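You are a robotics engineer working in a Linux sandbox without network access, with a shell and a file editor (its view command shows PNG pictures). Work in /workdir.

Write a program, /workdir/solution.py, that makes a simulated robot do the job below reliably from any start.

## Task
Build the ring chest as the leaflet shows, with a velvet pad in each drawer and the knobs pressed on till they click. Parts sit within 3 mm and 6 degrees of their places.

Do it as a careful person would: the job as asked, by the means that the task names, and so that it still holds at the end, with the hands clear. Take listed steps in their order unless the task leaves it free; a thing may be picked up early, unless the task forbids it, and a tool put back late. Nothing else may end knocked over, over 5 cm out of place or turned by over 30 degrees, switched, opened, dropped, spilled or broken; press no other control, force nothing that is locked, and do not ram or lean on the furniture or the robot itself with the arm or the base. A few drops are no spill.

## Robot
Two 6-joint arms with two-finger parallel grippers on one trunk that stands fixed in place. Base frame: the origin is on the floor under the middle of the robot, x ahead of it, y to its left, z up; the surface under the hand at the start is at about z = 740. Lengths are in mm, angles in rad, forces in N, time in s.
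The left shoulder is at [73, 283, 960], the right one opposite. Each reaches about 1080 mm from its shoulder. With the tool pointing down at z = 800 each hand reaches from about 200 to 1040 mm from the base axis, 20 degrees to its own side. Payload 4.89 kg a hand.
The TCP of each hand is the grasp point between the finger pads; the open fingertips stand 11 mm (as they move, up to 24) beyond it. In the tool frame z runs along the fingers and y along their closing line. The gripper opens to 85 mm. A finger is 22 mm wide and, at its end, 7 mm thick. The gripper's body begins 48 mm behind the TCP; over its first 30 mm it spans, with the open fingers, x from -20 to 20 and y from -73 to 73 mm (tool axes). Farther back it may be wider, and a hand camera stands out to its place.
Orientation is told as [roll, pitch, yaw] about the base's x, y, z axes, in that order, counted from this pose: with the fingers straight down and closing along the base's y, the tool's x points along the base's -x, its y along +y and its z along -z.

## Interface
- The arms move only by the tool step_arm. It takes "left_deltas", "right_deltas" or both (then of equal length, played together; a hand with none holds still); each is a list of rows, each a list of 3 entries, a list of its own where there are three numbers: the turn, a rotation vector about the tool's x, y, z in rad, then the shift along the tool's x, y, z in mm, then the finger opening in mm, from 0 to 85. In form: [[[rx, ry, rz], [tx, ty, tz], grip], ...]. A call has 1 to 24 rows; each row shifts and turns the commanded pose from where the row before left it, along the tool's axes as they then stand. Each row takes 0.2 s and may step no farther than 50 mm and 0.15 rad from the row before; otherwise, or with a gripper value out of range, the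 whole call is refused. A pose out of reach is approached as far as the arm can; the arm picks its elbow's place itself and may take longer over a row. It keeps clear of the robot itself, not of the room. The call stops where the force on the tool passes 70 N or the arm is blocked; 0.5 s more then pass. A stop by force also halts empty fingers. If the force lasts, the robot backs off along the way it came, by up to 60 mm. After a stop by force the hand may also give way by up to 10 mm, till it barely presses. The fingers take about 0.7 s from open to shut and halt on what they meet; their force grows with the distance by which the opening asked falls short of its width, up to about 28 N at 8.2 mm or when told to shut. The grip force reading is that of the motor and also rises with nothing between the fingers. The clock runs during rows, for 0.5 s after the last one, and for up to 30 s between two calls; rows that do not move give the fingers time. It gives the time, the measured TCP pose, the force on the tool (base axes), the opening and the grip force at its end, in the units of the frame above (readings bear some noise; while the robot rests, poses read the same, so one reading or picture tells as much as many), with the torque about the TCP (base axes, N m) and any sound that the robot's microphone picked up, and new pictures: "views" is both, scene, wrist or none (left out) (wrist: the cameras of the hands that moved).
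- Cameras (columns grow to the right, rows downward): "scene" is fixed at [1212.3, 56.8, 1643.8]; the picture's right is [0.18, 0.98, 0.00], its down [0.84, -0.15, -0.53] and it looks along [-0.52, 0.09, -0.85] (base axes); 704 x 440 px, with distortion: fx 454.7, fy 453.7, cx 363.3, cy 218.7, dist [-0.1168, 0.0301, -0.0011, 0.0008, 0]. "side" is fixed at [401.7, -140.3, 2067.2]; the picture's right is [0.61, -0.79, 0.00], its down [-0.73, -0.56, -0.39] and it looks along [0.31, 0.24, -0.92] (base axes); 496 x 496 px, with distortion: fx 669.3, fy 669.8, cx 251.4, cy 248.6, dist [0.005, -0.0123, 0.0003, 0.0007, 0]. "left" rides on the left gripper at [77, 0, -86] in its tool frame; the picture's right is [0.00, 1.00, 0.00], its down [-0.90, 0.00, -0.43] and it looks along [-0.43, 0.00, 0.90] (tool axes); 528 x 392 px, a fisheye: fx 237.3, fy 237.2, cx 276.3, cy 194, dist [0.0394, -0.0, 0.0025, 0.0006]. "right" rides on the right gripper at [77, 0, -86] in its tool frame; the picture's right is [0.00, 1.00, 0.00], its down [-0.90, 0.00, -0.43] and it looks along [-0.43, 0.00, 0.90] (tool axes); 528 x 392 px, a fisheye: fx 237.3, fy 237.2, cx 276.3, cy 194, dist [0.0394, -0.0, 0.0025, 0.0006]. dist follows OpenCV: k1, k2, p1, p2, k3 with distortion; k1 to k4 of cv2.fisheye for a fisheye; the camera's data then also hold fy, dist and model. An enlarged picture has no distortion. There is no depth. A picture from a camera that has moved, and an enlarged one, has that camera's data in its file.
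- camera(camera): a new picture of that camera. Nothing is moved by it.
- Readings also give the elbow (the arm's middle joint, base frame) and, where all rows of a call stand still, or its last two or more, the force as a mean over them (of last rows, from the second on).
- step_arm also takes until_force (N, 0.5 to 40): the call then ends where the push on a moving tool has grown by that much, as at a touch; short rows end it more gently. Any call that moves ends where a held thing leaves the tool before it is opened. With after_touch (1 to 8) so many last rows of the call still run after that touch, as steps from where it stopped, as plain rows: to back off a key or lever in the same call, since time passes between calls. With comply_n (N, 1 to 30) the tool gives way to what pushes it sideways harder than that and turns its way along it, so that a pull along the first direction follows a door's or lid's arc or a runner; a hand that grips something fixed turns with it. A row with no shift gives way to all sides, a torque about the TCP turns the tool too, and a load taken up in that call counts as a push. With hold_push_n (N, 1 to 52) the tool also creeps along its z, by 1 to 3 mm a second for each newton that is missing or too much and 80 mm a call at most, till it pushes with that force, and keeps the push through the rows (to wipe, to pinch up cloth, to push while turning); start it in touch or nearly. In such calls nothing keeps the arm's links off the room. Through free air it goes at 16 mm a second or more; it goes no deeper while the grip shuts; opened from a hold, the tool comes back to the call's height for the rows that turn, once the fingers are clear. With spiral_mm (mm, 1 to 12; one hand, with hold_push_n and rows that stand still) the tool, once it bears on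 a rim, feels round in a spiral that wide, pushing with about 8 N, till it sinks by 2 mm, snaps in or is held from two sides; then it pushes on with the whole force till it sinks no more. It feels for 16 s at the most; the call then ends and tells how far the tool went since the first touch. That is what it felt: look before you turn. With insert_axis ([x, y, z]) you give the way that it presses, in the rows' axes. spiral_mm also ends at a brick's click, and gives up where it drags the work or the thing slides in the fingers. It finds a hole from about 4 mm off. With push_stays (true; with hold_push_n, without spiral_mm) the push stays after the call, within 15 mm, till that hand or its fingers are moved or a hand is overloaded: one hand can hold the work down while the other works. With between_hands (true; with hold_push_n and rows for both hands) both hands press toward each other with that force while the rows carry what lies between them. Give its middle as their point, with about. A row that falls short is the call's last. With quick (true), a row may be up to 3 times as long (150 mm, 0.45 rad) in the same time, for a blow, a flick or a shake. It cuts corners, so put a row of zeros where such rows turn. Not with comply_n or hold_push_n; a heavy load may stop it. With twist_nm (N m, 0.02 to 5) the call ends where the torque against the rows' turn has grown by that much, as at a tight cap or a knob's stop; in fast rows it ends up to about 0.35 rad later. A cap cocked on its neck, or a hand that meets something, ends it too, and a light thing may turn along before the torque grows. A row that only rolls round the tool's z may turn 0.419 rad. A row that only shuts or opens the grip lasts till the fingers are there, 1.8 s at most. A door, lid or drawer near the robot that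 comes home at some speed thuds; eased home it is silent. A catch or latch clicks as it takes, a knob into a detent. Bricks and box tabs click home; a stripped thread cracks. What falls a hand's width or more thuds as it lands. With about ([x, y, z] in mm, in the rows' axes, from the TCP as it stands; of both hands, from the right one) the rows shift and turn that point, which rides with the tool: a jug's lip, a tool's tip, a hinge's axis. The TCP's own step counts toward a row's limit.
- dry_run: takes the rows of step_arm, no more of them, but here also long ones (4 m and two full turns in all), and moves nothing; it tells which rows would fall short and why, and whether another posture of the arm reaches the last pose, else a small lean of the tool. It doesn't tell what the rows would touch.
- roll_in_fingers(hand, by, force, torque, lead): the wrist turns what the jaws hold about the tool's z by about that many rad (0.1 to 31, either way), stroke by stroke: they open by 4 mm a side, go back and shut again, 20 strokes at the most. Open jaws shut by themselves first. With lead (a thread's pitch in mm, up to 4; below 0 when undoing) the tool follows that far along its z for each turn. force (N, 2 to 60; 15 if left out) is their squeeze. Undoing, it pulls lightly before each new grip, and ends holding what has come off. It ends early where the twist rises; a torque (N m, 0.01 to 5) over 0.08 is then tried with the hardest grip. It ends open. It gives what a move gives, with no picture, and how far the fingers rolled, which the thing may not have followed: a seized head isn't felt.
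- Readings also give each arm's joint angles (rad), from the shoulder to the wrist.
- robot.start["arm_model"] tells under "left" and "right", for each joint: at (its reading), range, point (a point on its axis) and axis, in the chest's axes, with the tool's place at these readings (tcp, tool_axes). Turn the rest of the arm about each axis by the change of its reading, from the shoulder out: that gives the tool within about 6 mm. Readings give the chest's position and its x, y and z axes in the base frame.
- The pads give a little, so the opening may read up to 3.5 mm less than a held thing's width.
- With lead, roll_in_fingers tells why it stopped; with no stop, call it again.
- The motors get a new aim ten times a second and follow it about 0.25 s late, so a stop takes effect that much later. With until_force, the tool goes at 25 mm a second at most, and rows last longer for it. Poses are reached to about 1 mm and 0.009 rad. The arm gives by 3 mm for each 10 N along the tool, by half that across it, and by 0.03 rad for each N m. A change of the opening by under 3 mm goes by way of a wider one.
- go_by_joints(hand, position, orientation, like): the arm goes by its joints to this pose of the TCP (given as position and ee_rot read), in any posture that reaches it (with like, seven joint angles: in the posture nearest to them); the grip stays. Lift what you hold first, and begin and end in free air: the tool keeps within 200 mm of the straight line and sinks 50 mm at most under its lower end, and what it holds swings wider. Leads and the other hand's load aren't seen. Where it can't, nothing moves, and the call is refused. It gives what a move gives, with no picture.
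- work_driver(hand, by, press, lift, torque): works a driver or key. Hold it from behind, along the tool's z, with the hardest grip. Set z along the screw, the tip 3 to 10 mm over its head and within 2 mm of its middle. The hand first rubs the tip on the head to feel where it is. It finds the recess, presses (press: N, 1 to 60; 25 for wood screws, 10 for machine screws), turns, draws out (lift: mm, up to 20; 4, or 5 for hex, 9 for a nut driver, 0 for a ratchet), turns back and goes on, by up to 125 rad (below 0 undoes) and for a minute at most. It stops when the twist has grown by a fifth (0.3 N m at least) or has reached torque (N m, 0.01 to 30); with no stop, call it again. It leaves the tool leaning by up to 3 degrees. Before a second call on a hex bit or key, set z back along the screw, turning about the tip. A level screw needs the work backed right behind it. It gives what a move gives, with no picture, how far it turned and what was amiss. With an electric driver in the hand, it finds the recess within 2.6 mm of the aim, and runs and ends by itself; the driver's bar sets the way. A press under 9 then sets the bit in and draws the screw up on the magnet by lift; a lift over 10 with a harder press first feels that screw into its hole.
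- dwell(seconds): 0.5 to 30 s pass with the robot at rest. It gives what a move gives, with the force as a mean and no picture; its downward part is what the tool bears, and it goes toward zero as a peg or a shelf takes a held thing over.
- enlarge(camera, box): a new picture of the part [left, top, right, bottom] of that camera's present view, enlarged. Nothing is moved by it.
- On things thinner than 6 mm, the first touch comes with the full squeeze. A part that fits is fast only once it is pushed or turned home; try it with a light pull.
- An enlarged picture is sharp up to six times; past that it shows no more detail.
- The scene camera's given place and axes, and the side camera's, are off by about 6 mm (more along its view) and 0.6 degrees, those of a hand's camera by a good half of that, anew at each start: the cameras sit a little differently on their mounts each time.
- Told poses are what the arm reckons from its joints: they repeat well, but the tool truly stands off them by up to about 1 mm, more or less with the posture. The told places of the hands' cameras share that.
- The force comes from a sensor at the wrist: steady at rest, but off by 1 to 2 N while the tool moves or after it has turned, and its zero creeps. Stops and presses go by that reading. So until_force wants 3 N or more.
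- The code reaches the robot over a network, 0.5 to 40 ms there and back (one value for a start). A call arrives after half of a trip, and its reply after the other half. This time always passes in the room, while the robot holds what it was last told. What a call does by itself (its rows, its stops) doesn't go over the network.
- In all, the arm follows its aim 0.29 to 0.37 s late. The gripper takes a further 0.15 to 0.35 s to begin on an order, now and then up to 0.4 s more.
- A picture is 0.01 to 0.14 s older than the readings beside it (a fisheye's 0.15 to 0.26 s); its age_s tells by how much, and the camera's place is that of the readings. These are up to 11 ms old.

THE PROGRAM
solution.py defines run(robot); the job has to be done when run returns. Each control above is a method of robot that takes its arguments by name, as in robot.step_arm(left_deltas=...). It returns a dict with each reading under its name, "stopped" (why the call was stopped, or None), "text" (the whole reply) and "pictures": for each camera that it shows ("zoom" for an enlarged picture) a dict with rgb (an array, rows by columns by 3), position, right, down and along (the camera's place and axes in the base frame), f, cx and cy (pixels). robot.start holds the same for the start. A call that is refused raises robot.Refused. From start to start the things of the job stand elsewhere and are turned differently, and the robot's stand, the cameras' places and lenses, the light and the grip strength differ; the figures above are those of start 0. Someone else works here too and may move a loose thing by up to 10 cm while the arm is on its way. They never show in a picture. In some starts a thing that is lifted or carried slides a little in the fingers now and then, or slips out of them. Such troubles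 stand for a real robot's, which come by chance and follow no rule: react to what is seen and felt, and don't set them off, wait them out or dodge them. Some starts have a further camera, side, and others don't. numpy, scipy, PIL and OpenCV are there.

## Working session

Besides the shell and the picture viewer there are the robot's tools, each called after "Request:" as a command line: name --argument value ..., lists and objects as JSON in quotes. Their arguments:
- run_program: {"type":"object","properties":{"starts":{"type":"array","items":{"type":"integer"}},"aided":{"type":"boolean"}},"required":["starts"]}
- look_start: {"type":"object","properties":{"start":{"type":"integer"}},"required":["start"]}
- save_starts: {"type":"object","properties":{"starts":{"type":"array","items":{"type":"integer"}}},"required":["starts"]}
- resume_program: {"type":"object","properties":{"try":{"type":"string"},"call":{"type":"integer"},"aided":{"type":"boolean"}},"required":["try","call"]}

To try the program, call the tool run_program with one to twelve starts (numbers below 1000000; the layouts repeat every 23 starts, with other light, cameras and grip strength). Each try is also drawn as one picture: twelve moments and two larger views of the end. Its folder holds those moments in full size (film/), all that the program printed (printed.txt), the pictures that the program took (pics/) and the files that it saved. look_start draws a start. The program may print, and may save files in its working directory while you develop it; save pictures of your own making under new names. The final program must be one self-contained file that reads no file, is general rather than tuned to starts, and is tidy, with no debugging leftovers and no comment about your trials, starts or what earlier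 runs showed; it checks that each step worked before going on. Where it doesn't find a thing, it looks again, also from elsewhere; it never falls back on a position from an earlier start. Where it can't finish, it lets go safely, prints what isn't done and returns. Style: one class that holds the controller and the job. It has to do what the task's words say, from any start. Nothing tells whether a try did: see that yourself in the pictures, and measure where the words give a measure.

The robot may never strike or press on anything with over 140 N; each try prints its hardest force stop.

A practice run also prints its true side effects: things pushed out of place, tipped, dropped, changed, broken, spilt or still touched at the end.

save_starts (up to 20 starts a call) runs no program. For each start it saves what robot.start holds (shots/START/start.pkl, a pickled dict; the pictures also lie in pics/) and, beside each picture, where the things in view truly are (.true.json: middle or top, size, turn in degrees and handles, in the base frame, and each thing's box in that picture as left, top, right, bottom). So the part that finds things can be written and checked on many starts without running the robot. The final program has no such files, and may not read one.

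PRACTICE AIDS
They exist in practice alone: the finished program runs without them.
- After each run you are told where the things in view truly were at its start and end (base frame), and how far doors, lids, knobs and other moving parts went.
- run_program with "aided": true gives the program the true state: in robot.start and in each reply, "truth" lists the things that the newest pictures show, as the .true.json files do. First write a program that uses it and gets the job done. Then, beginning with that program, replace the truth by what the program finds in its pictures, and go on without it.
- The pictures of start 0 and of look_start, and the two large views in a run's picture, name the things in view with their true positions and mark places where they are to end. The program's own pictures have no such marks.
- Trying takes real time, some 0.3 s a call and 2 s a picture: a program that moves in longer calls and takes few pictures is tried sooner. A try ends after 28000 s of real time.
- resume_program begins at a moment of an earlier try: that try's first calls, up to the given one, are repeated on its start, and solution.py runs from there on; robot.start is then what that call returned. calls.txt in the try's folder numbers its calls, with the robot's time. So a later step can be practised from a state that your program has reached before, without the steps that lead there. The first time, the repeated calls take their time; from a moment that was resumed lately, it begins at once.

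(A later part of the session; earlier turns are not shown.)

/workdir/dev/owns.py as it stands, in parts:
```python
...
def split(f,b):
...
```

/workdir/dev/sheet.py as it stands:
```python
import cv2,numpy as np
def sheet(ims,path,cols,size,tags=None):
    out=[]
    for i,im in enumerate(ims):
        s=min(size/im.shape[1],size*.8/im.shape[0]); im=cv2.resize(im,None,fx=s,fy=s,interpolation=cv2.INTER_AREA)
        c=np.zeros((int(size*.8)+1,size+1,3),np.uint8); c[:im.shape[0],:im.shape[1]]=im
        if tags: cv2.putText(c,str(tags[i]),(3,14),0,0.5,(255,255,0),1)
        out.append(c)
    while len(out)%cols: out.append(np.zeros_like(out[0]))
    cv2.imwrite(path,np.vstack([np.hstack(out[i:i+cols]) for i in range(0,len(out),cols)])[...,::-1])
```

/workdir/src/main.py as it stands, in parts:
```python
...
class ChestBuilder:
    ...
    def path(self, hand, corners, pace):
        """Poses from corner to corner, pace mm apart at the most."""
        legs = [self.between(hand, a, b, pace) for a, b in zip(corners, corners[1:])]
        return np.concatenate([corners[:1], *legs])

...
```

Request:
run_program --starts '[108,109,110,111,112,113,114,115,116,117,118,119]'

```text
start 108: the program ran to its end; ended at 987 s after 410 calls; force stops 0; side effects: none; picture: runs/042_start108/film.png
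truly, at the start (base frame, mm): ring chest case middle [895.0, 214.0, 796.0], turned 75.0 degrees; ring drawer middle [687.0, 162.0, 755.0], turned -56.0 degrees; velvet ring pad middle [874.0, 99.0, 751.0], turned -86.0 degrees; ring drawer middle [841.0, 455.0, 755.0], turned -102.0 degrees; velvet ring pad middle [693.0, -106.0, 751.0], turned 70.0 degrees; ring drawer middle [934.0, 327.0, 755.0], turned -83.0 degrees; velvet ring pad middle [825.0, -259.0, 751.0], turned 102.0 degrees; brass drawer knob middle [824.0, -123.0, 748.0], turned 25.0 degrees; brass drawer knob middle [703.0, 34.0, 748.0], turned -144.0 degrees; brass drawer knob middle [798.0, -24.0, 748.0], turned 60.0 degrees
truly, at the end (base frame, mm): ring chest case middle [845.0, 155.0, 796.0], turned -151.0 degrees; ring drawer middle [841.0, 161.0, 761.0], turned -151.0 degrees; velvet ring pad middle [843.0, 159.0, 760.0], turned -151.0 degrees; ring drawer middle [842.0, 161.0, 795.0], turned -151.0 degrees; velvet ring pad middle [843.0, 158.0, 794.0], turned 30.0 degrees; ring drawer middle [842.0, 161.0, 830.0], turned -151.0 degrees; velvet ring pad middle [843.0, 159.0, 829.0], turned 30.0 degrees; brass drawer knob middle [820.0, 199.0, 830.0], turned -151.0 degrees; brass drawer knob middle [820.0, 200.0, 761.0], turned 30.0 degrees; brass drawer knob middle [820.0, 199.0, 795.0], turned -150.0 degrees

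start 109: the program ran to its end; ended at 1000 s after 417 calls; force stops 0; side effects: none; picture: runs/042_start109/film.png
truly, at the start (base frame, mm): ring chest case middle [804.0, -36.0, 796.0], turned 12.0 degrees; ring drawer middle [754.0, 249.0, 755.0], turned -69.0 degrees; velvet ring pad middle [690.0, -120.0, 751.0], turned 168.0 degrees; ring drawer middle [803.0, 415.0, 755.0], turned -127.0 degrees; velvet ring pad middle [943.0, -167.0, 751.0], turned 7.0 degrees; ring drawer middle [926.0, 200.0, 755.0], turned -117.0 degrees; velvet ring pad middle [717.0, -296.0, 751.0], turned -171.0 degrees; brass drawer knob middle [946.0, 128.0, 748.0], turned -79.0 degrees; brass drawer knob middle [897.0, 73.0, 748.0], turned 78.0 degrees; brass drawer knob middle [720.0, -50.0, 748.0], turned 173.0 degrees
truly, at the end (base frame, mm): ring chest case middle [805.0, -45.0, 796.0], turned -150.0 degrees; ring drawer middle [802.0, -39.0, 761.0], turned -150.0 degrees; velvet ring pad middle [803.0, -42.0, 760.0], turned 30.0 degrees; ring drawer middle [802.0, -39.0, 795.0], turned -150.0 degrees; velvet ring pad middle [802.0, -41.0, 829.0], turned -150.0 degrees; ring drawer middle [802.0, -38.0, 830.0], turned -150.0 degrees; velvet ring pad middle [802.0, -41.0, 794.0], turned -150.0 degrees; brass drawer knob middle [780.0, 0.0, 830.0], turned 30.0 degrees; brass drawer knob middle [780.0, 0.0, 795.0], turned -150.0 degrees; brass drawer knob middle [780.0, 0.0, 761.0], turned -150.0 degrees

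start 110: the program ran to its end; ended at 953 s after 407 calls; force stops 0; side effects: none; picture: runs/042_start110/film.png
truly, at the start (base frame, mm): ring chest case middle [862.0, 108.0, 796.0], turned 29.0 degrees; ring drawer middle [694.0, 319.0, 755.0], turned -106.0 degrees; velvet ring pad middle [715.0, 227.0, 751.0], turned -73.0 degrees; ring drawer middle [700.0, 427.0, 755.0], turned -58.0 degrees; velvet ring pad middle [719.0, 60.0, 751.0], turned 114.0 degrees; ring drawer middle [936.0, 337.0, 755.0], turned -89.0 degrees; velvet ring pad middle [849.0, -116.0, 751.0], turned 147.0 degrees; brass drawer knob middle [881.0, -28.0, 748.0], turned 60.0 degrees; brass drawer knob middle [649.0, -137.0, 748.0], turned 142.0 degrees; brass drawer knob middle [934.0, -137.0, 748.0], turned -111.0 degrees
truly, at the end (base frame, mm): ring chest case middle [865.0, 95.0, 796.0], turned -151.0 degrees; ring drawer middle [862.0, 102.0, 761.0], turned -151.0 degrees; velvet ring pad middle [863.0, 99.0, 760.0], turned -151.0 degrees; ring drawer middle [862.0, 102.0, 795.0], turned -151.0 degrees; velvet ring pad middle [863.0, 99.0, 794.0], turned 29.0 degrees; ring drawer middle [862.0, 102.0, 830.0], turned -151.0 degrees; velvet ring pad middle [863.0, 99.0, 829.0], turned -151.0 degrees; brass drawer knob middle [841.0, 140.0, 761.0], turned -151.0 degrees; brass drawer knob middle [841.0, 140.0, 830.0], turned -151.0 degrees; brass drawer knob middle [841.0, 140.0, 795.0], turned 29.0 degrees

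start 111: the program ran to its end; ended at 1044 s after 442 calls; force stops 0; side effects: none; picture: runs/042_start111/film.png
truly, at the start (base frame, mm): ring chest case middle [843.0, 260.0, 796.0], turned 46.0 degrees; ring drawer middle [794.0, 374.0, 755.0], turned -86.0 degrees; velvet ring pad middle [781.0, 15.0, 751.0], turned -124.0 degrees; ring drawer middle [705.0, 471.0, 755.0], turned -89.0 degrees; velvet ring pad middle [824.0, -92.0, 751.0], turned 125.0 degrees; ring drawer middle [910.0, 377.0, 755.0], turned -104.0 degrees; velvet ring pad middle [893.0, 67.0, 751.0], turned 31.0 degrees; brass drawer knob middle [756.0, 149.0, 748.0], turned -172.0 degrees; brass drawer knob middle [718.0, 218.0, 748.0], turned 106.0 degrees; brass drawer knob middle [696.0, -81.0, 748.0], turned 99.0 degrees
truly, at the end (base frame, mm): ring chest case middle [865.0, 115.0, 796.0], turned -151.0 degrees; ring drawer middle [861.0, 121.0, 761.0], turned -151.0 degrees; velvet ring pad middle [863.0, 119.0, 794.0], turned -151.0 degrees; ring drawer middle [861.0, 121.0, 795.0], turned -151.0 degrees; velvet ring pad middle [861.0, 118.0, 829.0], turned 29.0 degrees; ring drawer middle [861.0, 121.0, 830.0], turned -151.0 degrees; velvet ring pad middle [862.0, 118.0, 760.0], turned 29.0 degrees; brass drawer knob middle [839.0, 159.0, 830.0], turned -150.0 degrees; brass drawer knob middle [839.0, 159.0, 761.0], turned 29.0 degrees; brass drawer knob middle [839.0, 160.0, 795.0], turned -151.0 degrees
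Trouble: the knob 0 slipped out of the fingers

start 112: the program ran to its end; ended at 945 s after 401 calls; force stops 0; side effects: none; picture: runs/042_start112/film.png
truly, at the start (base frame, mm): ring chest case middle [858.0, -160.0, 796.0], turned -84.0 degrees; ring drawer middle [701.0, 106.0, 755.0], turned -89.0 degrees; velvet ring pad middle [949.0, 74.0, 751.0], turned 72.0 degrees; ring drawer middle [693.0, 189.0, 755.0], turned -92.0 degrees; velvet ring pad middle [874.0, -40.0, 751.0], turned 19.0 degrees; ring drawer middle [812.0, 136.0, 755.0], turned -94.0 degrees; velvet ring pad middle [716.0, -239.0, 751.0], turned 92.0 degrees; brass drawer knob middle [784.0, -56.0, 748.0], turned 169.0 degrees; brass drawer knob middle [710.0, -65.0, 748.0], turned -84.0 degrees; brass drawer knob middle [886.0, -294.0, 748.0], turned 95.0 degrees
truly, at the end (base frame, mm): ring chest case middle [848.0, -185.0, 796.0], turned -121.0 degrees; ring drawer middle [842.0, -181.0, 761.0], turned -121.0 degrees; velvet ring pad middle [845.0, -182.0, 794.0], turned 59.0 degrees; ring drawer middle [842.0, -181.0, 795.0], turned -121.0 degrees; velvet ring pad middle [845.0, -182.0, 760.0], turned 59.0 degrees; ring drawer middle [842.0, -180.0, 830.0], turned -121.0 degrees; velvet ring pad middle [845.0, -181.0, 829.0], turned 59.0 degrees; brass drawer knob middle [804.0, -158.0, 761.0], turned 59.0 degrees; brass drawer knob middle [804.0, -158.0, 795.0], turned 59.0 degrees; brass drawer knob middle [804.0, -158.0, 830.0], turned -121.0 degrees

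start 113: the program ran to its end; ended at 974 s after 407 calls; force stops 0; side effects: none; picture: runs/042_start113/film.png
truly, at the start (base frame, mm): ring chest case middle [826.0, 63.0, 796.0], turned 12.0 degrees; ring drawer middle [870.0, 199.0, 755.0], turned -99.0 degrees; velvet ring pad middle [901.0, -195.0, 751.0], turned -109.0 degrees; ring drawer middle [729.0, 338.0, 755.0], turned -103.0 degrees; velvet ring pad middle [679.0, 166.0, 751.0], turned -173.0 degrees; ring drawer middle [875.0, 357.0, 755.0], turned -91.0 degrees; velvet ring pad middle [834.0, -75.0, 751.0], turned 55.0 degrees; brass drawer knob middle [920.0, 282.0, 748.0], turned 154.0 degrees; brass drawer knob middle [1015.0, 178.0, 748.0], turned 83.0 degrees; brass drawer knob middle [667.0, -5.0, 748.0], turned 104.0 degrees
truly, at the end (base frame, mm): ring chest case middle [829.0, 60.0, 796.0], turned -119.0 degrees; ring drawer middle [822.0, 63.0, 761.0], turned -119.0 degrees; velvet ring pad middle [826.0, 63.0, 829.0], turned -119.0 degrees; ring drawer middle [822.0, 64.0, 795.0], turned -118.0 degrees; velvet ring pad middle [825.0, 61.0, 760.0], turned -118.0 degrees; ring drawer middle [823.0, 64.0, 830.0], turned -119.0 degrees; velvet ring pad middle [824.0, 62.0, 794.0], turned 62.0 degrees; brass drawer knob middle [784.0, 85.0, 830.0], turned 61.0 degrees; brass drawer knob middle [783.0, 84.0, 795.0], turned -118.0 degrees; brass drawer knob middle [784.0, 84.0, 761.0], turned -121.0 degrees

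start 114: the program ran to its end; ended at 1004 s after 421 calls; force stops 0; side effects: none; picture: runs/042_start114/film.png
truly, at the start (base frame, mm): ring chest case middle [868.0, 180.0, 796.0], turned -148.0 degrees; ring drawer middle [684.0, 277.0, 755.0], turned -71.0 degrees; velvet ring pad middle [701.0, -93.0, 751.0], turned -170.0 degrees; ring drawer middle [777.0, 475.0, 755.0], turned -66.0 degrees; velvet ring pad middle [802.0, -194.0, 751.0], turned 127.0 degrees; ring drawer middle [942.0, 299.0, 755.0], turned -74.0 degrees; velvet ring pad middle [764.0, 45.0, 751.0], turned -167.0 degrees; brass drawer knob middle [764.0, 121.0, 748.0], turned -11.0 degrees; brass drawer knob middle [975.0, -160.0, 748.0], turned 119.0 degrees; brass drawer knob middle [851.0, -60.0, 748.0], turned -95.0 degrees
truly, at the end (base frame, mm): ring chest case middle [864.0, 116.0, 796.0], turned -150.0 degrees; ring drawer middle [861.0, 122.0, 761.0], turned -150.0 degrees; velvet ring pad middle [862.0, 119.0, 794.0], turned -150.0 degrees; ring drawer middle [861.0, 122.0, 795.0], turned -150.0 degrees; velvet ring pad middle [863.0, 119.0, 829.0], turned -150.0 degrees; ring drawer middle [861.0, 122.0, 830.0], turned -150.0 degrees; velvet ring pad middle [863.0, 120.0, 760.0], turned -150.0 degrees; brass drawer knob middle [839.0, 160.0, 761.0], turned -150.0 degrees; brass drawer knob middle [839.0, 160.0, 830.0], turned -150.0 degrees; brass drawer knob middle [839.0, 160.0, 795.0], turned 30.0 degrees

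start 115: the program ran to its end; ended at 960 s after 401 calls; force stops 0; side effects: none; picture: runs/042_start115/film.png
truly, at the start (base frame, mm): ring chest case middle [856.0, 200.0, 796.0], turned -97.0 degrees; ring drawer middle [874.0, 355.0, 755.0], turned -123.0 degrees; velvet ring pad middle [788.0, -19.0, 751.0], turned -13.0 degrees; ring drawer middle [713.0, 536.0, 755.0], turned -85.0 degrees; velvet ring pad middle [676.0, 221.0, 751.0], turned 135.0 degrees; ring drawer middle [834.0, 480.0, 755.0], turned -97.0 degrees; velvet ring pad middle [966.0, -76.0, 751.0], turned 90.0 degrees; brass drawer knob middle [707.0, 299.0, 748.0], turned 171.0 degrees; brass drawer knob middle [881.0, 53.0, 748.0], turned 122.0 degrees; brass drawer knob middle [834.0, 112.0, 748.0], turned 30.0 degrees
truly, at the end (base frame, mm): ring chest case middle [822.0, 178.0, 796.0], turned -165.0 degrees; ring drawer middle [820.0, 184.0, 761.0], turned -165.0 degrees; velvet ring pad middle [821.0, 181.0, 794.0], turned -165.0 degrees; ring drawer middle [820.0, 184.0, 795.0], turned -165.0 degrees; velvet ring pad middle [822.0, 182.0, 760.0], turned 15.0 degrees; ring drawer middle [820.0, 184.0, 830.0], turned -165.0 degrees; velvet ring pad middle [822.0, 181.0, 829.0], turned 15.0 degrees; brass drawer knob middle [809.0, 227.0, 830.0], turned 15.0 degrees; brass drawer knob middle [808.0, 227.0, 795.0], turned -165.0 degrees; brass drawer knob middle [809.0, 227.0, 761.0], turned 15.0 degrees

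start 116: the program ran to its end; ended at 966 s after 398 calls; force stops 0; side effects: none; picture: runs/042_start116/film.png
truly, at the start (base frame, mm): ring chest case middle [892.0, 157.0, 796.0], turned -70.0 degrees; ring drawer middle [720.0, 341.0, 755.0], turned -98.0 degrees; velvet ring pad middle [739.0, -205.0, 751.0], turned -67.0 degrees; ring drawer middle [854.0, 477.0, 755.0], turned -72.0 degrees; velvet ring pad middle [715.0, 98.0, 751.0], turned 60.0 degrees; ring drawer middle [905.0, 275.0, 755.0], turned -120.0 degrees; velvet ring pad middle [854.0, -140.0, 751.0], turned 60.0 degrees; brass drawer knob middle [791.0, 174.0, 748.0], turned 42.0 degrees; brass drawer knob middle [788.0, 8.0, 748.0], turned -64.0 degrees; brass drawer knob middle [709.0, -22.0, 748.0], turned 53.0 degrees
truly, at the end (base frame, mm): ring chest case middle [904.0, 36.0, 796.0], turned -150.0 degrees; ring drawer middle [901.0, 42.0, 761.0], turned -150.0 degrees; velvet ring pad middle [903.0, 40.0, 829.0], turned -150.0 degrees; ring drawer middle [900.0, 42.0, 795.0], turned -150.0 degrees; velvet ring pad middle [902.0, 39.0, 760.0], turned 30.0 degrees; ring drawer middle [901.0, 42.0, 830.0], turned -150.0 degrees; velvet ring pad middle [901.0, 39.0, 794.0], turned 30.0 degrees; brass drawer knob middle [879.0, 80.0, 795.0], turned -150.0 degrees; brass drawer knob middle [879.0, 80.0, 761.0], turned 30.0 degrees; brass drawer knob middle [879.0, 80.0, 830.0], turned -150.0 degrees

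start 117: the program ran to its end; ended at 1144 s after 467 calls; force stops 0; side effects: none; picture: runs/042_start117/film.png
truly, at the start (base frame, mm): ring chest case middle [929.0, 216.0, 796.0], turned -96.0 degrees; ring drawer middle [815.0, 280.0, 755.0], turned -85.0 degrees; velvet ring pad middle [714.0, 169.0, 751.0], turned -27.0 degrees; ring drawer middle [700.0, 293.0, 755.0], turned -58.0 degrees; velvet ring pad middle [723.0, -234.0, 751.0], turned -34.0 degrees; ring drawer middle [948.0, 381.0, 755.0], turned -115.0 degrees; velvet ring pad middle [864.0, 7.0, 751.0], turned 136.0 degrees; brass drawer knob middle [779.0, 135.0, 748.0], turned -170.0 degrees; brass drawer knob middle [935.0, -174.0, 748.0], turned -36.0 degrees; brass drawer knob middle [792.0, 15.0, 748.0], turned -152.0 degrees
truly, at the end (base frame, mm): ring chest case middle [820.0, -150.0, 796.0], turned -121.0 degrees; ring drawer middle [813.0, -147.0, 761.0], turned -121.0 degrees; velvet ring pad middle [816.0, -148.0, 760.0], turned -121.0 degrees; ring drawer middle [813.0, -147.0, 795.0], turned -121.0 degrees; velvet ring pad middle [816.0, -148.0, 829.0], turned 59.0 degrees; ring drawer middle [814.0, -147.0, 830.0], turned -121.0 degrees; velvet ring pad middle [816.0, -148.0, 794.0], turned 59.0 degrees; brass drawer knob middle [775.0, -124.0, 795.0], turned 59.0 degrees; brass drawer knob middle [776.0, -124.0, 830.0], turned 59.0 degrees; brass drawer knob middle [775.0, -124.0, 761.0], turned -121.0 degrees
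Trouble: the lid wasn't felt under the fingers

start 118: the program ran to its end; ended at 988 s after 410 calls; force stops 0; side effects: none; picture: runs/042_start118/film.png
truly, at the start (base frame, mm): ring chest case middle [801.0, 233.0, 796.0], turned 138.0 degrees; ring drawer middle [696.0, 355.0, 755.0], turned -108.0 degrees; velvet ring pad middle [954.0, -62.0, 751.0], turned -88.0 degrees; ring drawer middle [731.0, 449.0, 755.0], turned -93.0 degrees; velvet ring pad middle [761.0, 65.0, 751.0], turned 133.0 degrees; ring drawer middle [846.0, 401.0, 755.0], turned -113.0 degrees; velvet ring pad middle [796.0, -159.0, 751.0], turned -95.0 degrees; brass drawer knob middle [893.0, 192.0, 748.0], turned 62.0 degrees; brass drawer knob middle [699.0, -122.0, 748.0], turned -64.0 degrees; brass drawer knob middle [683.0, 19.0, 748.0], turned -179.0 degrees
truly, at the end (base frame, mm): ring chest case middle [807.0, 156.0, 796.0], turned -135.0 degrees; ring drawer middle [802.0, 160.0, 761.0], turned -135.0 degrees; velvet ring pad middle [804.0, 157.0, 829.0], turned -135.0 degrees; ring drawer middle [802.0, 160.0, 795.0], turned -135.0 degrees; velvet ring pad middle [805.0, 159.0, 760.0], turned 45.0 degrees; ring drawer middle [802.0, 160.0, 830.0], turned -135.0 degrees; velvet ring pad middle [804.0, 158.0, 794.0], turned -135.0 degrees; brass drawer knob middle [771.0, 192.0, 761.0], turned -135.0 degrees; brass drawer knob middle [771.0, 191.0, 830.0], turned 45.0 degrees; brass drawer knob middle [771.0, 191.0, 795.0], turned -135.0 degrees

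start 119: the program ran to its end; ended at 1019 s after 414 calls; force stops 0; side effects: none; picture: runs/042_start119/film.png
truly, at the start (base frame, mm): ring chest case middle [880.0, 252.0, 796.0], turned 135.0 degrees; ring drawer middle [738.0, 330.0, 755.0], turned -81.0 degrees; velvet ring pad middle [750.0, 40.0, 751.0], turned -119.0 degrees; ring drawer middle [864.0, 474.0, 755.0], turned -87.0 degrees; velvet ring pad middle [940.0, -288.0, 751.0], turned -91.0 degrees; ring drawer middle [892.0, 388.0, 755.0], turned -99.0 degrees; velvet ring pad middle [699.0, -115.0, 751.0], turned -78.0 degrees; brass drawer knob middle [631.0, 118.0, 748.0], turned -117.0 degrees; brass drawer knob middle [831.0, -98.0, 748.0], turned 136.0 degrees; brass drawer knob middle [876.0, 71.0, 748.0], turned -84.0 degrees
truly, at the end (base frame, mm): ring chest case middle [806.0, 136.0, 796.0], turned -135.0 degrees; ring drawer middle [801.0, 141.0, 761.0], turned -135.0 degrees; velvet ring pad middle [803.0, 139.0, 760.0], turned -135.0 degrees; ring drawer middle [801.0, 141.0, 795.0], turned -135.0 degrees; velvet ring pad middle [803.0, 139.0, 829.0], turned -135.0 degrees; ring drawer middle [801.0, 141.0, 830.0], turned -135.0 degrees; velvet ring pad middle [803.0, 139.0, 794.0], turned -135.0 degrees; brass drawer knob middle [770.0, 172.0, 795.0], turned -135.0 degrees; brass drawer knob middle [770.0, 173.0, 830.0], turned -135.0 degrees; brass drawer knob middle [770.0, 172.0, 761.0], turned 45.0 degrees
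Trouble: the case isn't where it was seen
```

View /workdir/runs/042_start117/film.png

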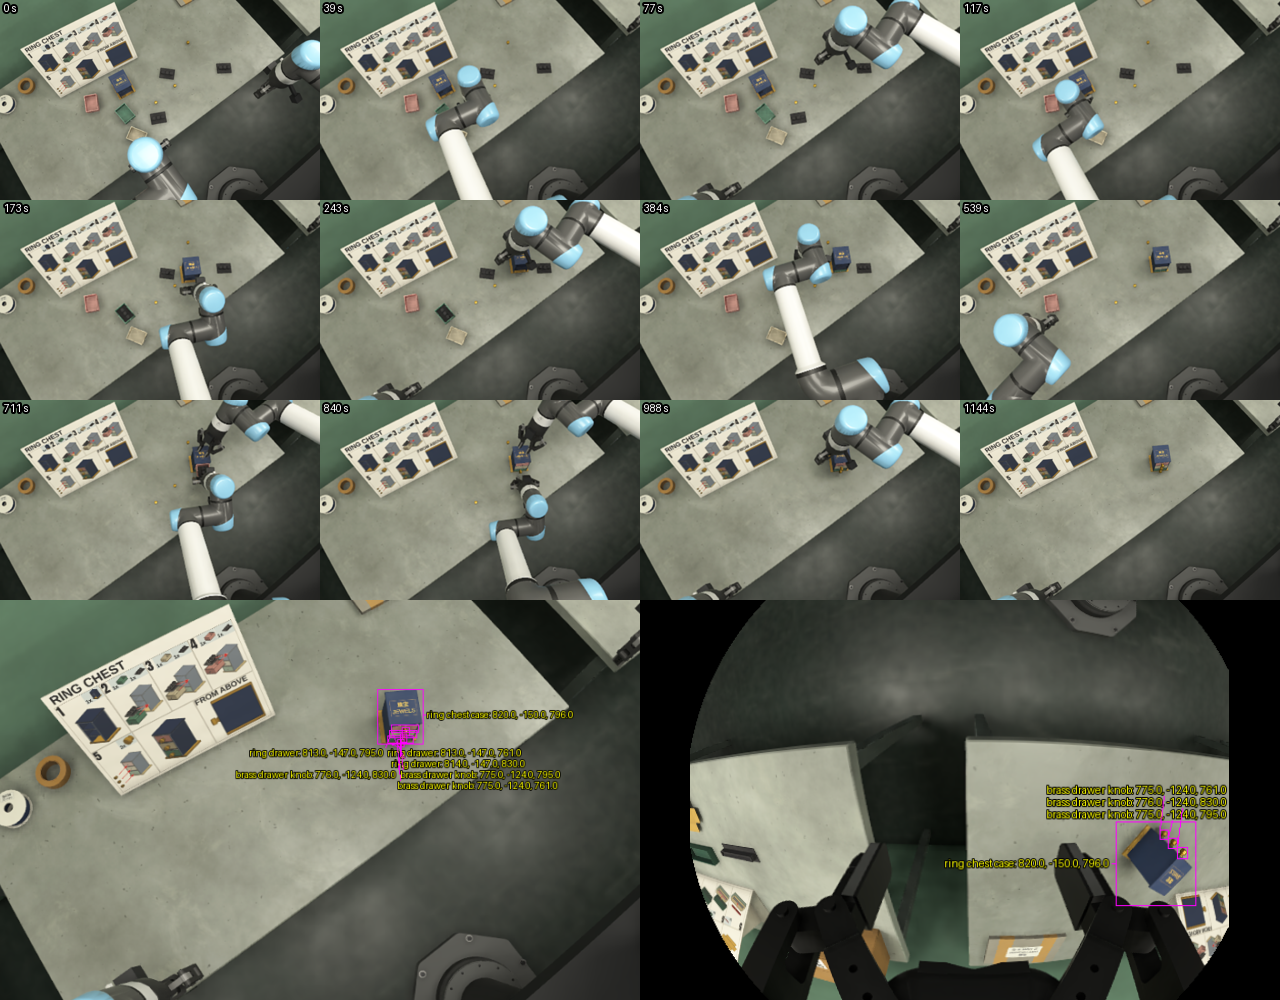

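Request:
run_program --starts '[99,120,121,122,123,124,125,126,127,128,129,130]'

```text
start 99: the program ran to its end; ended at 980 s after 407 calls; force stops 0; side effects: none; picture: runs/043_start99/film.png
truly, at the start (base frame, mm): ring chest case middle [855.0, 250.0, 796.0], turned 87.0 degrees; ring drawer middle [692.0, 293.0, 755.0], turned -97.0 degrees; velvet ring pad middle [890.0, 79.0, 751.0], turned 65.0 degrees; ring drawer middle [766.0, 399.0, 755.0], turned -101.0 degrees; velvet ring pad middle [827.0, -27.0, 751.0], turned 16.0 degrees; ring drawer middle [980.0, 433.0, 755.0], turned -117.0 degrees; velvet ring pad middle [690.0, 131.0, 751.0], turned 130.0 degrees; brass drawer knob middle [971.0, 281.0, 748.0], turned -154.0 degrees; brass drawer knob middle [754.0, -70.0, 748.0], turned 106.0 degrees; brass drawer knob middle [851.0, -167.0, 748.0], turned 51.0 degrees
truly, at the end (base frame, mm): ring chest case middle [765.0, 54.0, 796.0], turned -150.0 degrees; ring drawer middle [762.0, 61.0, 761.0], turned -150.0 degrees; velvet ring pad middle [763.0, 58.0, 794.0], turned 30.0 degrees; ring drawer middle [761.0, 60.0, 795.0], turned -150.0 degrees; velvet ring pad middle [762.0, 58.0, 829.0], turned -150.0 degrees; ring drawer middle [762.0, 60.0, 830.0], turned -150.0 degrees; velvet ring pad middle [763.0, 58.0, 760.0], turned 30.0 degrees; brass drawer knob middle [740.0, 99.0, 830.0], turned 30.0 degrees; brass drawer knob middle [740.0, 99.0, 761.0], turned -150.0 degrees; brass drawer knob middle [740.0, 99.0, 795.0], turned -150.0 degrees

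start 120: the program ran to its end; ended at 1136 s after 461 calls; force stops 0; side effects: none; picture: runs/043_start120/film.png
truly, at the start (base frame, mm): ring chest case middle [861.0, 73.0, 796.0], turned 20.0 degrees; ring drawer middle [672.0, 80.0, 755.0], turned -84.0 degrees; velvet ring pad middle [909.0, -326.0, 751.0], turned 107.0 degrees; ring drawer middle [681.0, 283.0, 755.0], turned -118.0 degrees; velvet ring pad middle [990.0, 53.0, 751.0], turned -167.0 degrees; ring drawer middle [881.0, 301.0, 755.0], turned -95.0 degrees; velvet ring pad middle [785.0, -61.0, 751.0], turned 4.0 degrees; brass drawer knob middle [850.0, -226.0, 748.0], turned 154.0 degrees; brass drawer knob middle [906.0, -210.0, 748.0], turned -54.0 degrees; brass drawer knob middle [966.0, -386.0, 748.0], turned 110.0 degrees
truly, at the end (base frame, mm): ring chest case middle [805.0, 97.0, 796.0], turned -120.0 degrees; ring drawer middle [798.0, 101.0, 761.0], turned -120.0 degrees; velvet ring pad middle [800.0, 100.0, 794.0], turned 59.0 degrees; ring drawer middle [797.0, 101.0, 795.0], turned -120.0 degrees; velvet ring pad middle [801.0, 100.0, 829.0], turned -120.0 degrees; ring drawer middle [798.0, 101.0, 830.0], turned -120.0 degrees; velvet ring pad middle [801.0, 99.0, 760.0], turned 60.0 degrees; brass drawer knob middle [760.0, 123.0, 761.0], turned -120.0 degrees; brass drawer knob middle [759.0, 123.0, 795.0], turned 60.0 degrees; brass drawer knob middle [760.0, 123.0, 830.0], turned -120.0 degrees

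start 121: the program ran to its end; ended at 1018 s after 425 calls; force stops 0; side effects: none; picture: runs/043_start121/film.png
truly, at the start (base frame, mm): ring chest case middle [923.0, 65.0, 796.0], turned -107.0 degrees; ring drawer middle [716.0, 213.0, 755.0], turned -85.0 degrees; velvet ring pad middle [739.0, -22.0, 751.0], turned 57.0 degrees; ring drawer middle [906.0, 442.0, 755.0], turned -83.0 degrees; velvet ring pad middle [898.0, -140.0, 751.0], turned 108.0 degrees; ring drawer middle [926.0, 245.0, 755.0], turned -115.0 degrees; velvet ring pad middle [816.0, -256.0, 751.0], turned 167.0 degrees; brass drawer knob middle [815.0, -102.0, 748.0], turned 134.0 degrees; brass drawer knob middle [860.0, -24.0, 748.0], turned 105.0 degrees; brass drawer knob middle [826.0, -38.0, 748.0], turned -175.0 degrees
truly, at the end (base frame, mm): ring chest case middle [905.0, 55.0, 796.0], turned -151.0 degrees; ring drawer middle [902.0, 61.0, 761.0], turned -151.0 degrees; velvet ring pad middle [903.0, 58.0, 760.0], turned 29.0 degrees; ring drawer middle [902.0, 61.0, 795.0], turned -151.0 degrees; velvet ring pad middle [903.0, 59.0, 794.0], turned 28.0 degrees; ring drawer middle [901.0, 60.0, 830.0], turned -151.0 degrees; velvet ring pad middle [902.0, 58.0, 829.0], turned -151.0 degrees; brass drawer knob middle [880.0, 99.0, 830.0], turned 29.0 degrees; brass drawer knob middle [881.0, 99.0, 761.0], turned -151.0 degrees; brass drawer knob middle [881.0, 99.0, 795.0], turned 29.0 degrees

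start 122: the program ran to its end; ended at 991 s after 413 calls; force stops 0; side effects: none; picture: runs/043_start122/film.png
truly, at the start (base frame, mm): ring chest case middle [855.0, 250.0, 796.0], turned 87.0 degrees; ring drawer middle [692.0, 293.0, 755.0], turned -97.0 degrees; velvet ring pad middle [890.0, 79.0, 751.0], turned 65.0 degrees; ring drawer middle [766.0, 399.0, 755.0], turned -101.0 degrees; velvet ring pad middle [827.0, -27.0, 751.0], turned 16.0 degrees; ring drawer middle [980.0, 433.0, 755.0], turned -117.0 degrees; velvet ring pad middle [690.0, 131.0, 751.0], turned 130.0 degrees; brass drawer knob middle [971.0, 281.0, 748.0], turned -154.0 degrees; brass drawer knob middle [754.0, -70.0, 748.0], turned 106.0 degrees; brass drawer knob middle [851.0, -167.0, 748.0], turned 51.0 degrees
truly, at the end (base frame, mm): ring chest case middle [766.0, 56.0, 796.0], turned -152.0 degrees; ring drawer middle [762.0, 62.0, 761.0], turned -152.0 degrees; velvet ring pad middle [763.0, 59.0, 794.0], turned 29.0 degrees; ring drawer middle [762.0, 62.0, 795.0], turned -152.0 degrees; velvet ring pad middle [763.0, 59.0, 829.0], turned -152.0 degrees; ring drawer middle [762.0, 62.0, 830.0], turned -152.0 degrees; velvet ring pad middle [764.0, 59.0, 760.0], turned 28.0 degrees; brass drawer knob middle [741.0, 101.0, 830.0], turned 28.0 degrees; brass drawer knob middle [741.0, 101.0, 761.0], turned -152.0 degrees; brass drawer knob middle [741.0, 101.0, 795.0], turned -152.0 degrees

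start 123: the program ran to its end; ended at 954 s after 394 calls; force stops 0; side effects: none; picture: runs/043_start123/film.png
truly, at the start (base frame, mm): ring chest case middle [790.0, 179.0, 796.0], turned -117.0 degrees; ring drawer middle [728.0, 328.0, 755.0], turned -96.0 degrees; velvet ring pad middle [702.0, -166.0, 751.0], turned -12.0 degrees; ring drawer middle [701.0, 441.0, 755.0], turned -70.0 degrees; velvet ring pad middle [850.0, -167.0, 751.0], turned -95.0 degrees; ring drawer middle [941.0, 288.0, 755.0], turned -98.0 degrees; velvet ring pad middle [887.0, 32.0, 751.0], turned -76.0 degrees; brass drawer knob middle [878.0, 221.0, 748.0], turned 27.0 degrees; brass drawer knob middle [632.0, -45.0, 748.0], turned 92.0 degrees; brass drawer knob middle [903.0, 163.0, 748.0], turned 83.0 degrees
truly, at the end (base frame, mm): ring chest case middle [786.0, 137.0, 796.0], turned -135.0 degrees; ring drawer middle [781.0, 142.0, 761.0], turned -135.0 degrees; velvet ring pad middle [783.0, 141.0, 794.0], turned -135.0 degrees; ring drawer middle [781.0, 142.0, 795.0], turned -135.0 degrees; velvet ring pad middle [783.0, 141.0, 829.0], turned -135.0 degrees; ring drawer middle [781.0, 142.0, 830.0], turned -135.0 degrees; velvet ring pad middle [784.0, 141.0, 760.0], turned -135.0 degrees; brass drawer knob middle [750.0, 174.0, 795.0], turned -135.0 degrees; brass drawer knob middle [750.0, 173.0, 830.0], turned -135.0 degrees; brass drawer knob middle [750.0, 174.0, 761.0], turned -135.0 degrees

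start 124: the program ran to its end; ended at 911 s after 386 calls; force stops 0; side effects: none; picture: runs/043_start124/film.png
truly, at the start (base frame, mm): ring chest case middle [832.0, 144.0, 796.0], turned -67.0 degrees; ring drawer middle [689.0, 171.0, 755.0], turned -97.0 degrees; velvet ring pad middle [693.0, -34.0, 751.0], turned -29.0 degrees; ring drawer middle [778.0, 414.0, 755.0], turned -114.0 degrees; velvet ring pad middle [822.0, -124.0, 751.0], turned 60.0 degrees; ring drawer middle [891.0, 274.0, 755.0], turned -92.0 degrees; velvet ring pad middle [791.0, -40.0, 751.0], turned -86.0 degrees; brass drawer knob middle [832.0, 23.0, 748.0], turned -138.0 degrees; brass drawer knob middle [738.0, 87.0, 748.0], turned -73.0 degrees; brass drawer knob middle [816.0, -248.0, 748.0], turned -17.0 degrees
truly, at the end (base frame, mm): ring chest case middle [910.0, 54.0, 796.0], turned -152.0 degrees; ring drawer middle [907.0, 60.0, 761.0], turned -152.0 degrees; velvet ring pad middle [909.0, 58.0, 760.0], turned -152.0 degrees; ring drawer middle [906.0, 60.0, 795.0], turned -152.0 degrees; velvet ring pad middle [907.0, 57.0, 829.0], turned 28.0 degrees; ring drawer middle [906.0, 60.0, 830.0], turned -152.0 degrees; velvet ring pad middle [907.0, 56.0, 794.0], turned -152.0 degrees; brass drawer knob middle [886.0, 99.0, 761.0], turned 28.0 degrees; brass drawer knob middle [885.0, 99.0, 795.0], turned 28.0 degrees; brass drawer knob middle [885.0, 99.0, 830.0], turned -152.0 degrees

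start 125: the program ran to its end; ended at 1211 s after 474 calls; force stops 0; side effects: none; picture: runs/043_start125/film.png
truly, at the start (base frame, mm): ring chest case middle [809.0, -191.0, 796.0], turned -163.0 degrees; ring drawer middle [682.0, 114.0, 755.0], turned -100.0 degrees; velvet ring pad middle [921.0, -253.0, 751.0], turned 173.0 degrees; ring drawer middle [818.0, 364.0, 755.0], turned -98.0 degrees; velvet ring pad middle [671.0, -227.0, 751.0], turned -75.0 degrees; ring drawer middle [942.0, 279.0, 755.0], turned -94.0 degrees; velvet ring pad middle [898.0, -33.0, 751.0], turned 86.0 degrees; brass drawer knob middle [757.0, 141.0, 748.0], turned 132.0 degrees; brass drawer knob middle [761.0, -40.0, 748.0], turned 54.0 degrees; brass drawer knob middle [932.0, -102.0, 748.0], turned -174.0 degrees
truly, at the end (base frame, mm): ring chest case middle [813.0, -196.0, 796.0], turned -163.0 degrees; ring drawer middle [811.0, -190.0, 761.0], turned -163.0 degrees; velvet ring pad middle [812.0, -192.0, 829.0], turned 17.0 degrees; ring drawer middle [811.0, -190.0, 795.0], turned -163.0 degrees; velvet ring pad middle [812.0, -193.0, 794.0], turned -164.0 degrees; ring drawer middle [811.0, -190.0, 830.0], turned -163.0 degrees; velvet ring pad middle [812.0, -192.0, 760.0], turned 16.0 degrees; brass drawer knob middle [798.0, -148.0, 795.0], turned 17.0 degrees; brass drawer knob middle [798.0, -148.0, 830.0], turned -161.0 degrees; brass drawer knob middle [798.0, -147.0, 761.0], turned 17.0 degrees
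Trouble: the knob 0 isn't where it was seen
Trouble: the knob 0 slipped out of the fingers
Trouble: the knob 0 slipped out of the fingers

start 126: the program ran to its end; ended at 1006 s after 406 calls; force stops 0; side effects: none; picture: runs/043_start126/film.png
truly, at the start (base frame, mm): ring chest case middle [897.0, 23.0, 796.0], turned 49.0 degrees; ring drawer middle [683.0, 300.0, 755.0], turned -121.0 degrees; velvet ring pad middle [903.0, 185.0, 751.0], turned -39.0 degrees; ring drawer middle [698.0, 415.0, 755.0], turned -87.0 degrees; velvet ring pad middle [930.0, -155.0, 751.0], turned -149.0 degrees; ring drawer middle [878.0, 379.0, 755.0], turned -83.0 degrees; velvet ring pad middle [809.0, -113.0, 751.0], turned 179.0 degrees; brass drawer knob middle [771.0, 96.0, 748.0], turned -69.0 degrees; brass drawer knob middle [770.0, 12.0, 748.0], turned -118.0 degrees; brass drawer knob middle [734.0, -77.0, 748.0], turned 89.0 degrees
truly, at the end (base frame, mm): ring chest case middle [885.0, -6.0, 796.0], turned -166.0 degrees; ring drawer middle [883.0, 1.0, 761.0], turned -166.0 degrees; velvet ring pad middle [885.0, -2.0, 760.0], turned -166.0 degrees; ring drawer middle [883.0, 1.0, 795.0], turned -166.0 degrees; velvet ring pad middle [882.0, -2.0, 829.0], turned -166.0 degrees; ring drawer middle [882.0, 1.0, 830.0], turned -166.0 degrees; velvet ring pad middle [884.0, -2.0, 794.0], turned -166.0 degrees; brass drawer knob middle [872.0, 43.0, 795.0], turned 14.0 degrees; brass drawer knob middle [872.0, 43.0, 761.0], turned 14.0 degrees; brass drawer knob middle [872.0, 44.0, 830.0], turned -166.0 degrees

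start 127: the program ran to its end; ended at 979 s after 408 calls; force stops 0; side effects: none; picture: runs/043_start127/film.png
truly, at the start (base frame, mm): ring chest case middle [850.0, 226.0, 796.0], turned 1.0 degrees; ring drawer middle [676.0, 277.0, 755.0], turned -122.0 degrees; velvet ring pad middle [875.0, 15.0, 751.0], turned -95.0 degrees; ring drawer middle [699.0, 379.0, 755.0], turned -101.0 degrees; velvet ring pad middle [699.0, -248.0, 751.0], turned -53.0 degrees; ring drawer middle [973.0, 345.0, 755.0], turned -122.0 degrees; velvet ring pad middle [718.0, -135.0, 751.0], turned 72.0 degrees; brass drawer knob middle [772.0, 45.0, 748.0], turned -66.0 degrees; brass drawer knob middle [892.0, -109.0, 748.0], turned 168.0 degrees; brass drawer knob middle [873.0, -201.0, 748.0], turned 123.0 degrees
truly, at the end (base frame, mm): ring chest case middle [843.0, 156.0, 796.0], turned -165.0 degrees; ring drawer middle [841.0, 163.0, 761.0], turned -165.0 degrees; velvet ring pad middle [842.0, 160.0, 760.0], turned -164.0 degrees; ring drawer middle [841.0, 163.0, 795.0], turned -164.0 degrees; velvet ring pad middle [843.0, 161.0, 829.0], turned 15.0 degrees; ring drawer middle [841.0, 163.0, 830.0], turned -165.0 degrees; velvet ring pad middle [841.0, 160.0, 794.0], turned 16.0 degrees; brass drawer knob middle [830.0, 206.0, 761.0], turned 15.0 degrees; brass drawer knob middle [829.0, 206.0, 795.0], turned -164.0 degrees; brass drawer knob middle [830.0, 206.0, 830.0], turned -165.0 degrees

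start 128: the program ran to its end; ended at 1175 s after 491 calls; force stops 0; side effects: none; picture: runs/043_start128/film.png
truly, at the start (base frame, mm): ring chest case middle [808.0, 36.0, 796.0], turned -26.0 degrees; ring drawer middle [842.0, 220.0, 755.0], turned -88.0 degrees; velvet ring pad middle [945.0, -208.0, 751.0], turned -59.0 degrees; ring drawer middle [858.0, 434.0, 755.0], turned -75.0 degrees; velvet ring pad middle [949.0, -38.0, 751.0], turned -73.0 degrees; ring drawer middle [761.0, 325.0, 755.0], turned -54.0 degrees; velvet ring pad middle [694.0, -210.0, 751.0], turned 102.0 degrees; brass drawer knob middle [748.0, 193.0, 748.0], turned -62.0 degrees; brass drawer knob middle [745.0, -105.0, 748.0], turned 89.0 degrees; brass drawer knob middle [862.0, -78.0, 748.0], turned 143.0 degrees
truly, at the end (base frame, mm): ring chest case middle [807.0, 36.0, 796.0], turned -121.0 degrees; ring drawer middle [801.0, 40.0, 761.0], turned -121.0 degrees; velvet ring pad middle [803.0, 39.0, 829.0], turned -121.0 degrees; ring drawer middle [801.0, 39.0, 795.0], turned -121.0 degrees; velvet ring pad middle [803.0, 38.0, 794.0], turned -122.0 degrees; ring drawer middle [801.0, 40.0, 830.0], turned -121.0 degrees; velvet ring pad middle [803.0, 37.0, 760.0], turned 59.0 degrees; brass drawer knob middle [763.0, 62.0, 830.0], turned -121.0 degrees; brass drawer knob middle [763.0, 62.0, 795.0], turned -121.0 degrees; brass drawer knob middle [763.0, 62.0, 761.0], turned -121.0 degrees
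Trouble: the fingers didn't close on the knob 0
Trouble: the knob 1 slipped out of the fingers

start 129: the program ran to its end; ended at 1046 s after 437 calls; force stops 0; side effects: none; picture: runs/043_start129/film.png
truly, at the start (base frame, mm): ring chest case middle [919.0, 308.0, 796.0], turned 160.0 degrees; ring drawer middle [678.0, 340.0, 755.0], turned -96.0 degrees; velvet ring pad middle [929.0, 179.0, 751.0], turned -141.0 degrees; ring drawer middle [759.0, 506.0, 755.0], turned -101.0 degrees; velvet ring pad middle [737.0, -169.0, 751.0], turned -143.0 degrees; ring drawer middle [940.0, 428.0, 755.0], turned -80.0 degrees; velvet ring pad middle [736.0, 122.0, 751.0], turned -94.0 degrees; brass drawer knob middle [860.0, 227.0, 748.0], turned -47.0 degrees; brass drawer knob middle [780.0, 245.0, 748.0], turned 166.0 degrees; brass drawer knob middle [745.0, -2.0, 748.0], turned -23.0 degrees
truly, at the end (base frame, mm): ring chest case middle [723.0, 78.0, 796.0], turned -165.0 degrees; ring drawer middle [722.0, 85.0, 761.0], turned -165.0 degrees; velvet ring pad middle [723.0, 82.0, 794.0], turned -165.0 degrees; ring drawer middle [722.0, 85.0, 795.0], turned -165.0 degrees; velvet ring pad middle [723.0, 83.0, 829.0], turned -165.0 degrees; ring drawer middle [722.0, 85.0, 830.0], turned -165.0 degrees; velvet ring pad middle [723.0, 82.0, 760.0], turned -165.0 degrees; brass drawer knob middle [710.0, 128.0, 830.0], turned -165.0 degrees; brass drawer knob middle [710.0, 128.0, 795.0], turned 15.0 degrees; brass drawer knob middle [710.0, 128.0, 761.0], turned 15.0 degrees
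Trouble: the lid wasn't felt under the fingers

start 130: the program ran to its end; ended at 1116 s after 469 calls; force stops 0; side effects: none; picture: runs/043_start130/film.png
truly, at the start (base frame, mm): ring chest case middle [877.0, 71.0, 796.0], turned 99.0 degrees; ring drawer middle [751.0, 133.0, 755.0], turned -59.0 degrees; velvet ring pad middle [711.0, -127.0, 751.0], turned 15.0 degrees; ring drawer middle [749.0, 320.0, 755.0], turned -85.0 degrees; velvet ring pad middle [757.0, -14.0, 751.0], turned -16.0 degrees; ring drawer middle [897.0, 193.0, 755.0], turned -87.0 degrees; velvet ring pad middle [670.0, -342.0, 751.0], turned 56.0 degrees; brass drawer knob middle [808.0, -82.0, 748.0], turned -54.0 degrees; brass drawer knob middle [858.0, -72.0, 748.0], turned 165.0 degrees; brass drawer knob middle [972.0, -94.0, 748.0], turned 24.0 degrees
truly, at the end (base frame, mm): ring chest case middle [808.0, -2.0, 796.0], turned -107.0 degrees; ring drawer middle [801.0, 0.0, 761.0], turned -107.0 degrees; velvet ring pad middle [804.0, 0.0, 794.0], turned 73.0 degrees; ring drawer middle [801.0, 0.0, 795.0], turned -107.0 degrees; velvet ring pad middle [804.0, -1.0, 760.0], turned -108.0 degrees; ring drawer middle [801.0, 0.0, 830.0], turned -108.0 degrees; velvet ring pad middle [803.0, -1.0, 829.0], turned 72.0 degrees; brass drawer knob middle [759.0, 13.0, 761.0], turned 73.0 degrees; brass drawer knob middle [759.0, 13.0, 795.0], turned -107.0 degrees; brass drawer knob middle [759.0, 13.0, 830.0], turned 72.0 degrees
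Trouble: the knob 0 slipped out of the fingers
```

```bash
cd /workdir; md5sum solution.py src/main.py runs/042_start108/solution.py runs/043_start130/solution.py; grep -nE "open\(|pickle|truth|/workdir|runs/" solution.py; grep -hE "Trouble|Not done" runs/04[23]_start*/printed.txt | sed 's/knob [0-9]/knob/' | sort | uniq -c; grep -l slipped runs/04[23]_start*/printed.txt | wc -l; python3 - <<'E'
import cv2,glob,sys
sys.path.insert(0,'dev')
from sheet import sheet
ims=[];tags=[]
for d in sorted(glob.glob('runs/04[23]_start*')):
    f=max(glob.glob(d+'/pics/*_zoom.png'),key=lambda f:int(f.split('/')[-1].split('_')[0]))
    ims.append(cv2.imread(f)[::-1,::-1,::-1].copy()); tags.append(d.split('start')[1])
sheet(ims,'v/a.png',6,260,tags)
E
```

```text
218565197046ff7431984a89d2fc1f7f  solution.py
218565197046ff7431984a89d2fc1f7f  src/main.py
218565197046ff7431984a89d2fc1f7f  runs/042_start108/solution.py
218565197046ff7431984a89d2fc1f7f  runs/043_start130/solution.py
      1 Trouble: the case isn't where it was seen
      1 Trouble: the fingers didn't close on the knob
      1 Trouble: the knob isn't where it was seen
      5 Trouble: the knob slipped out of the fingers
      2 Trouble: the lid wasn't felt under the fingers
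4
```

View /workdir/v/a.png

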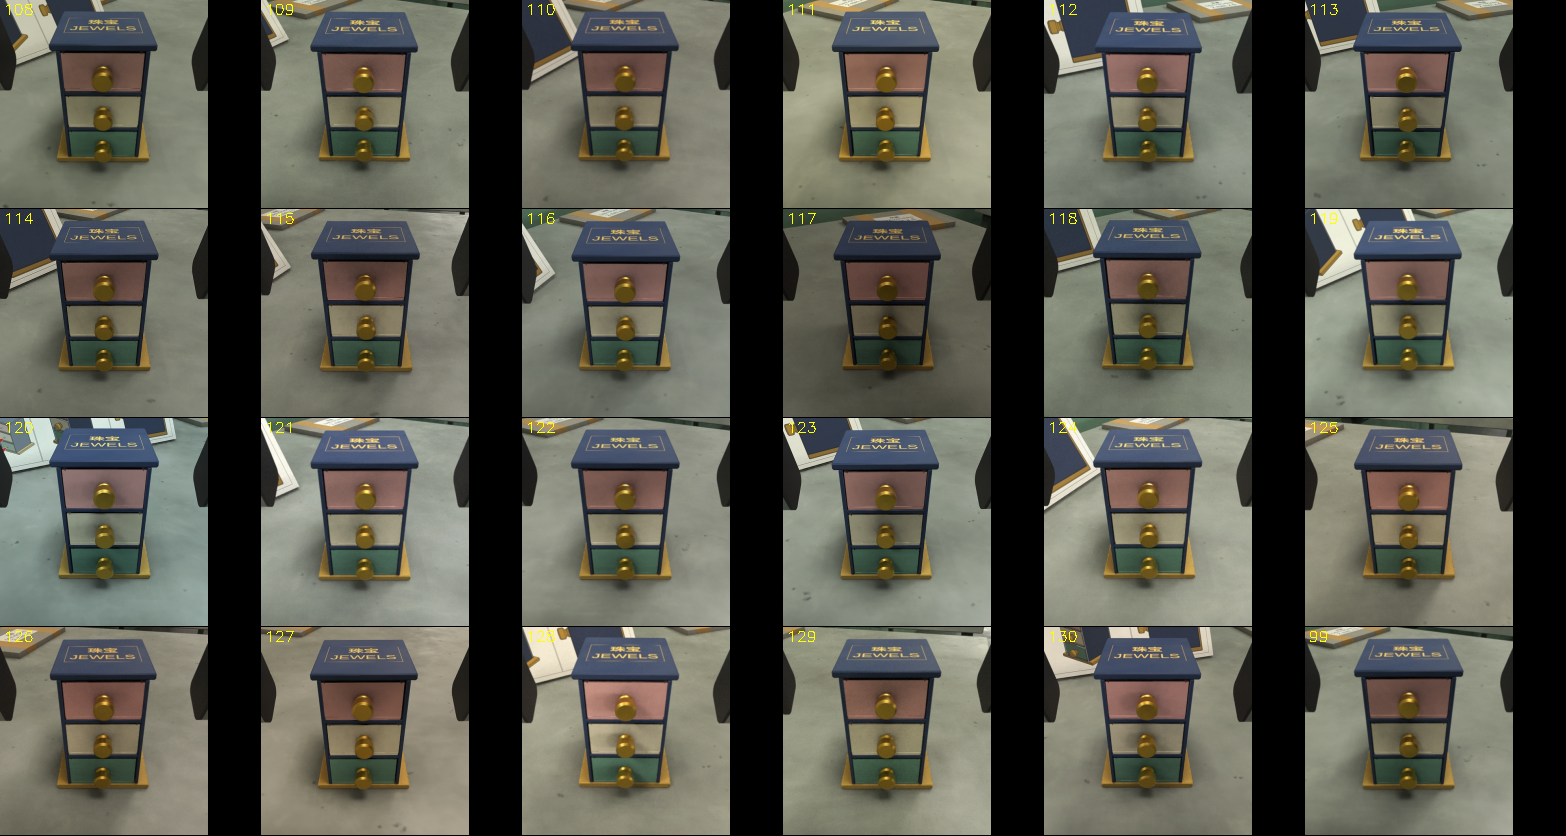

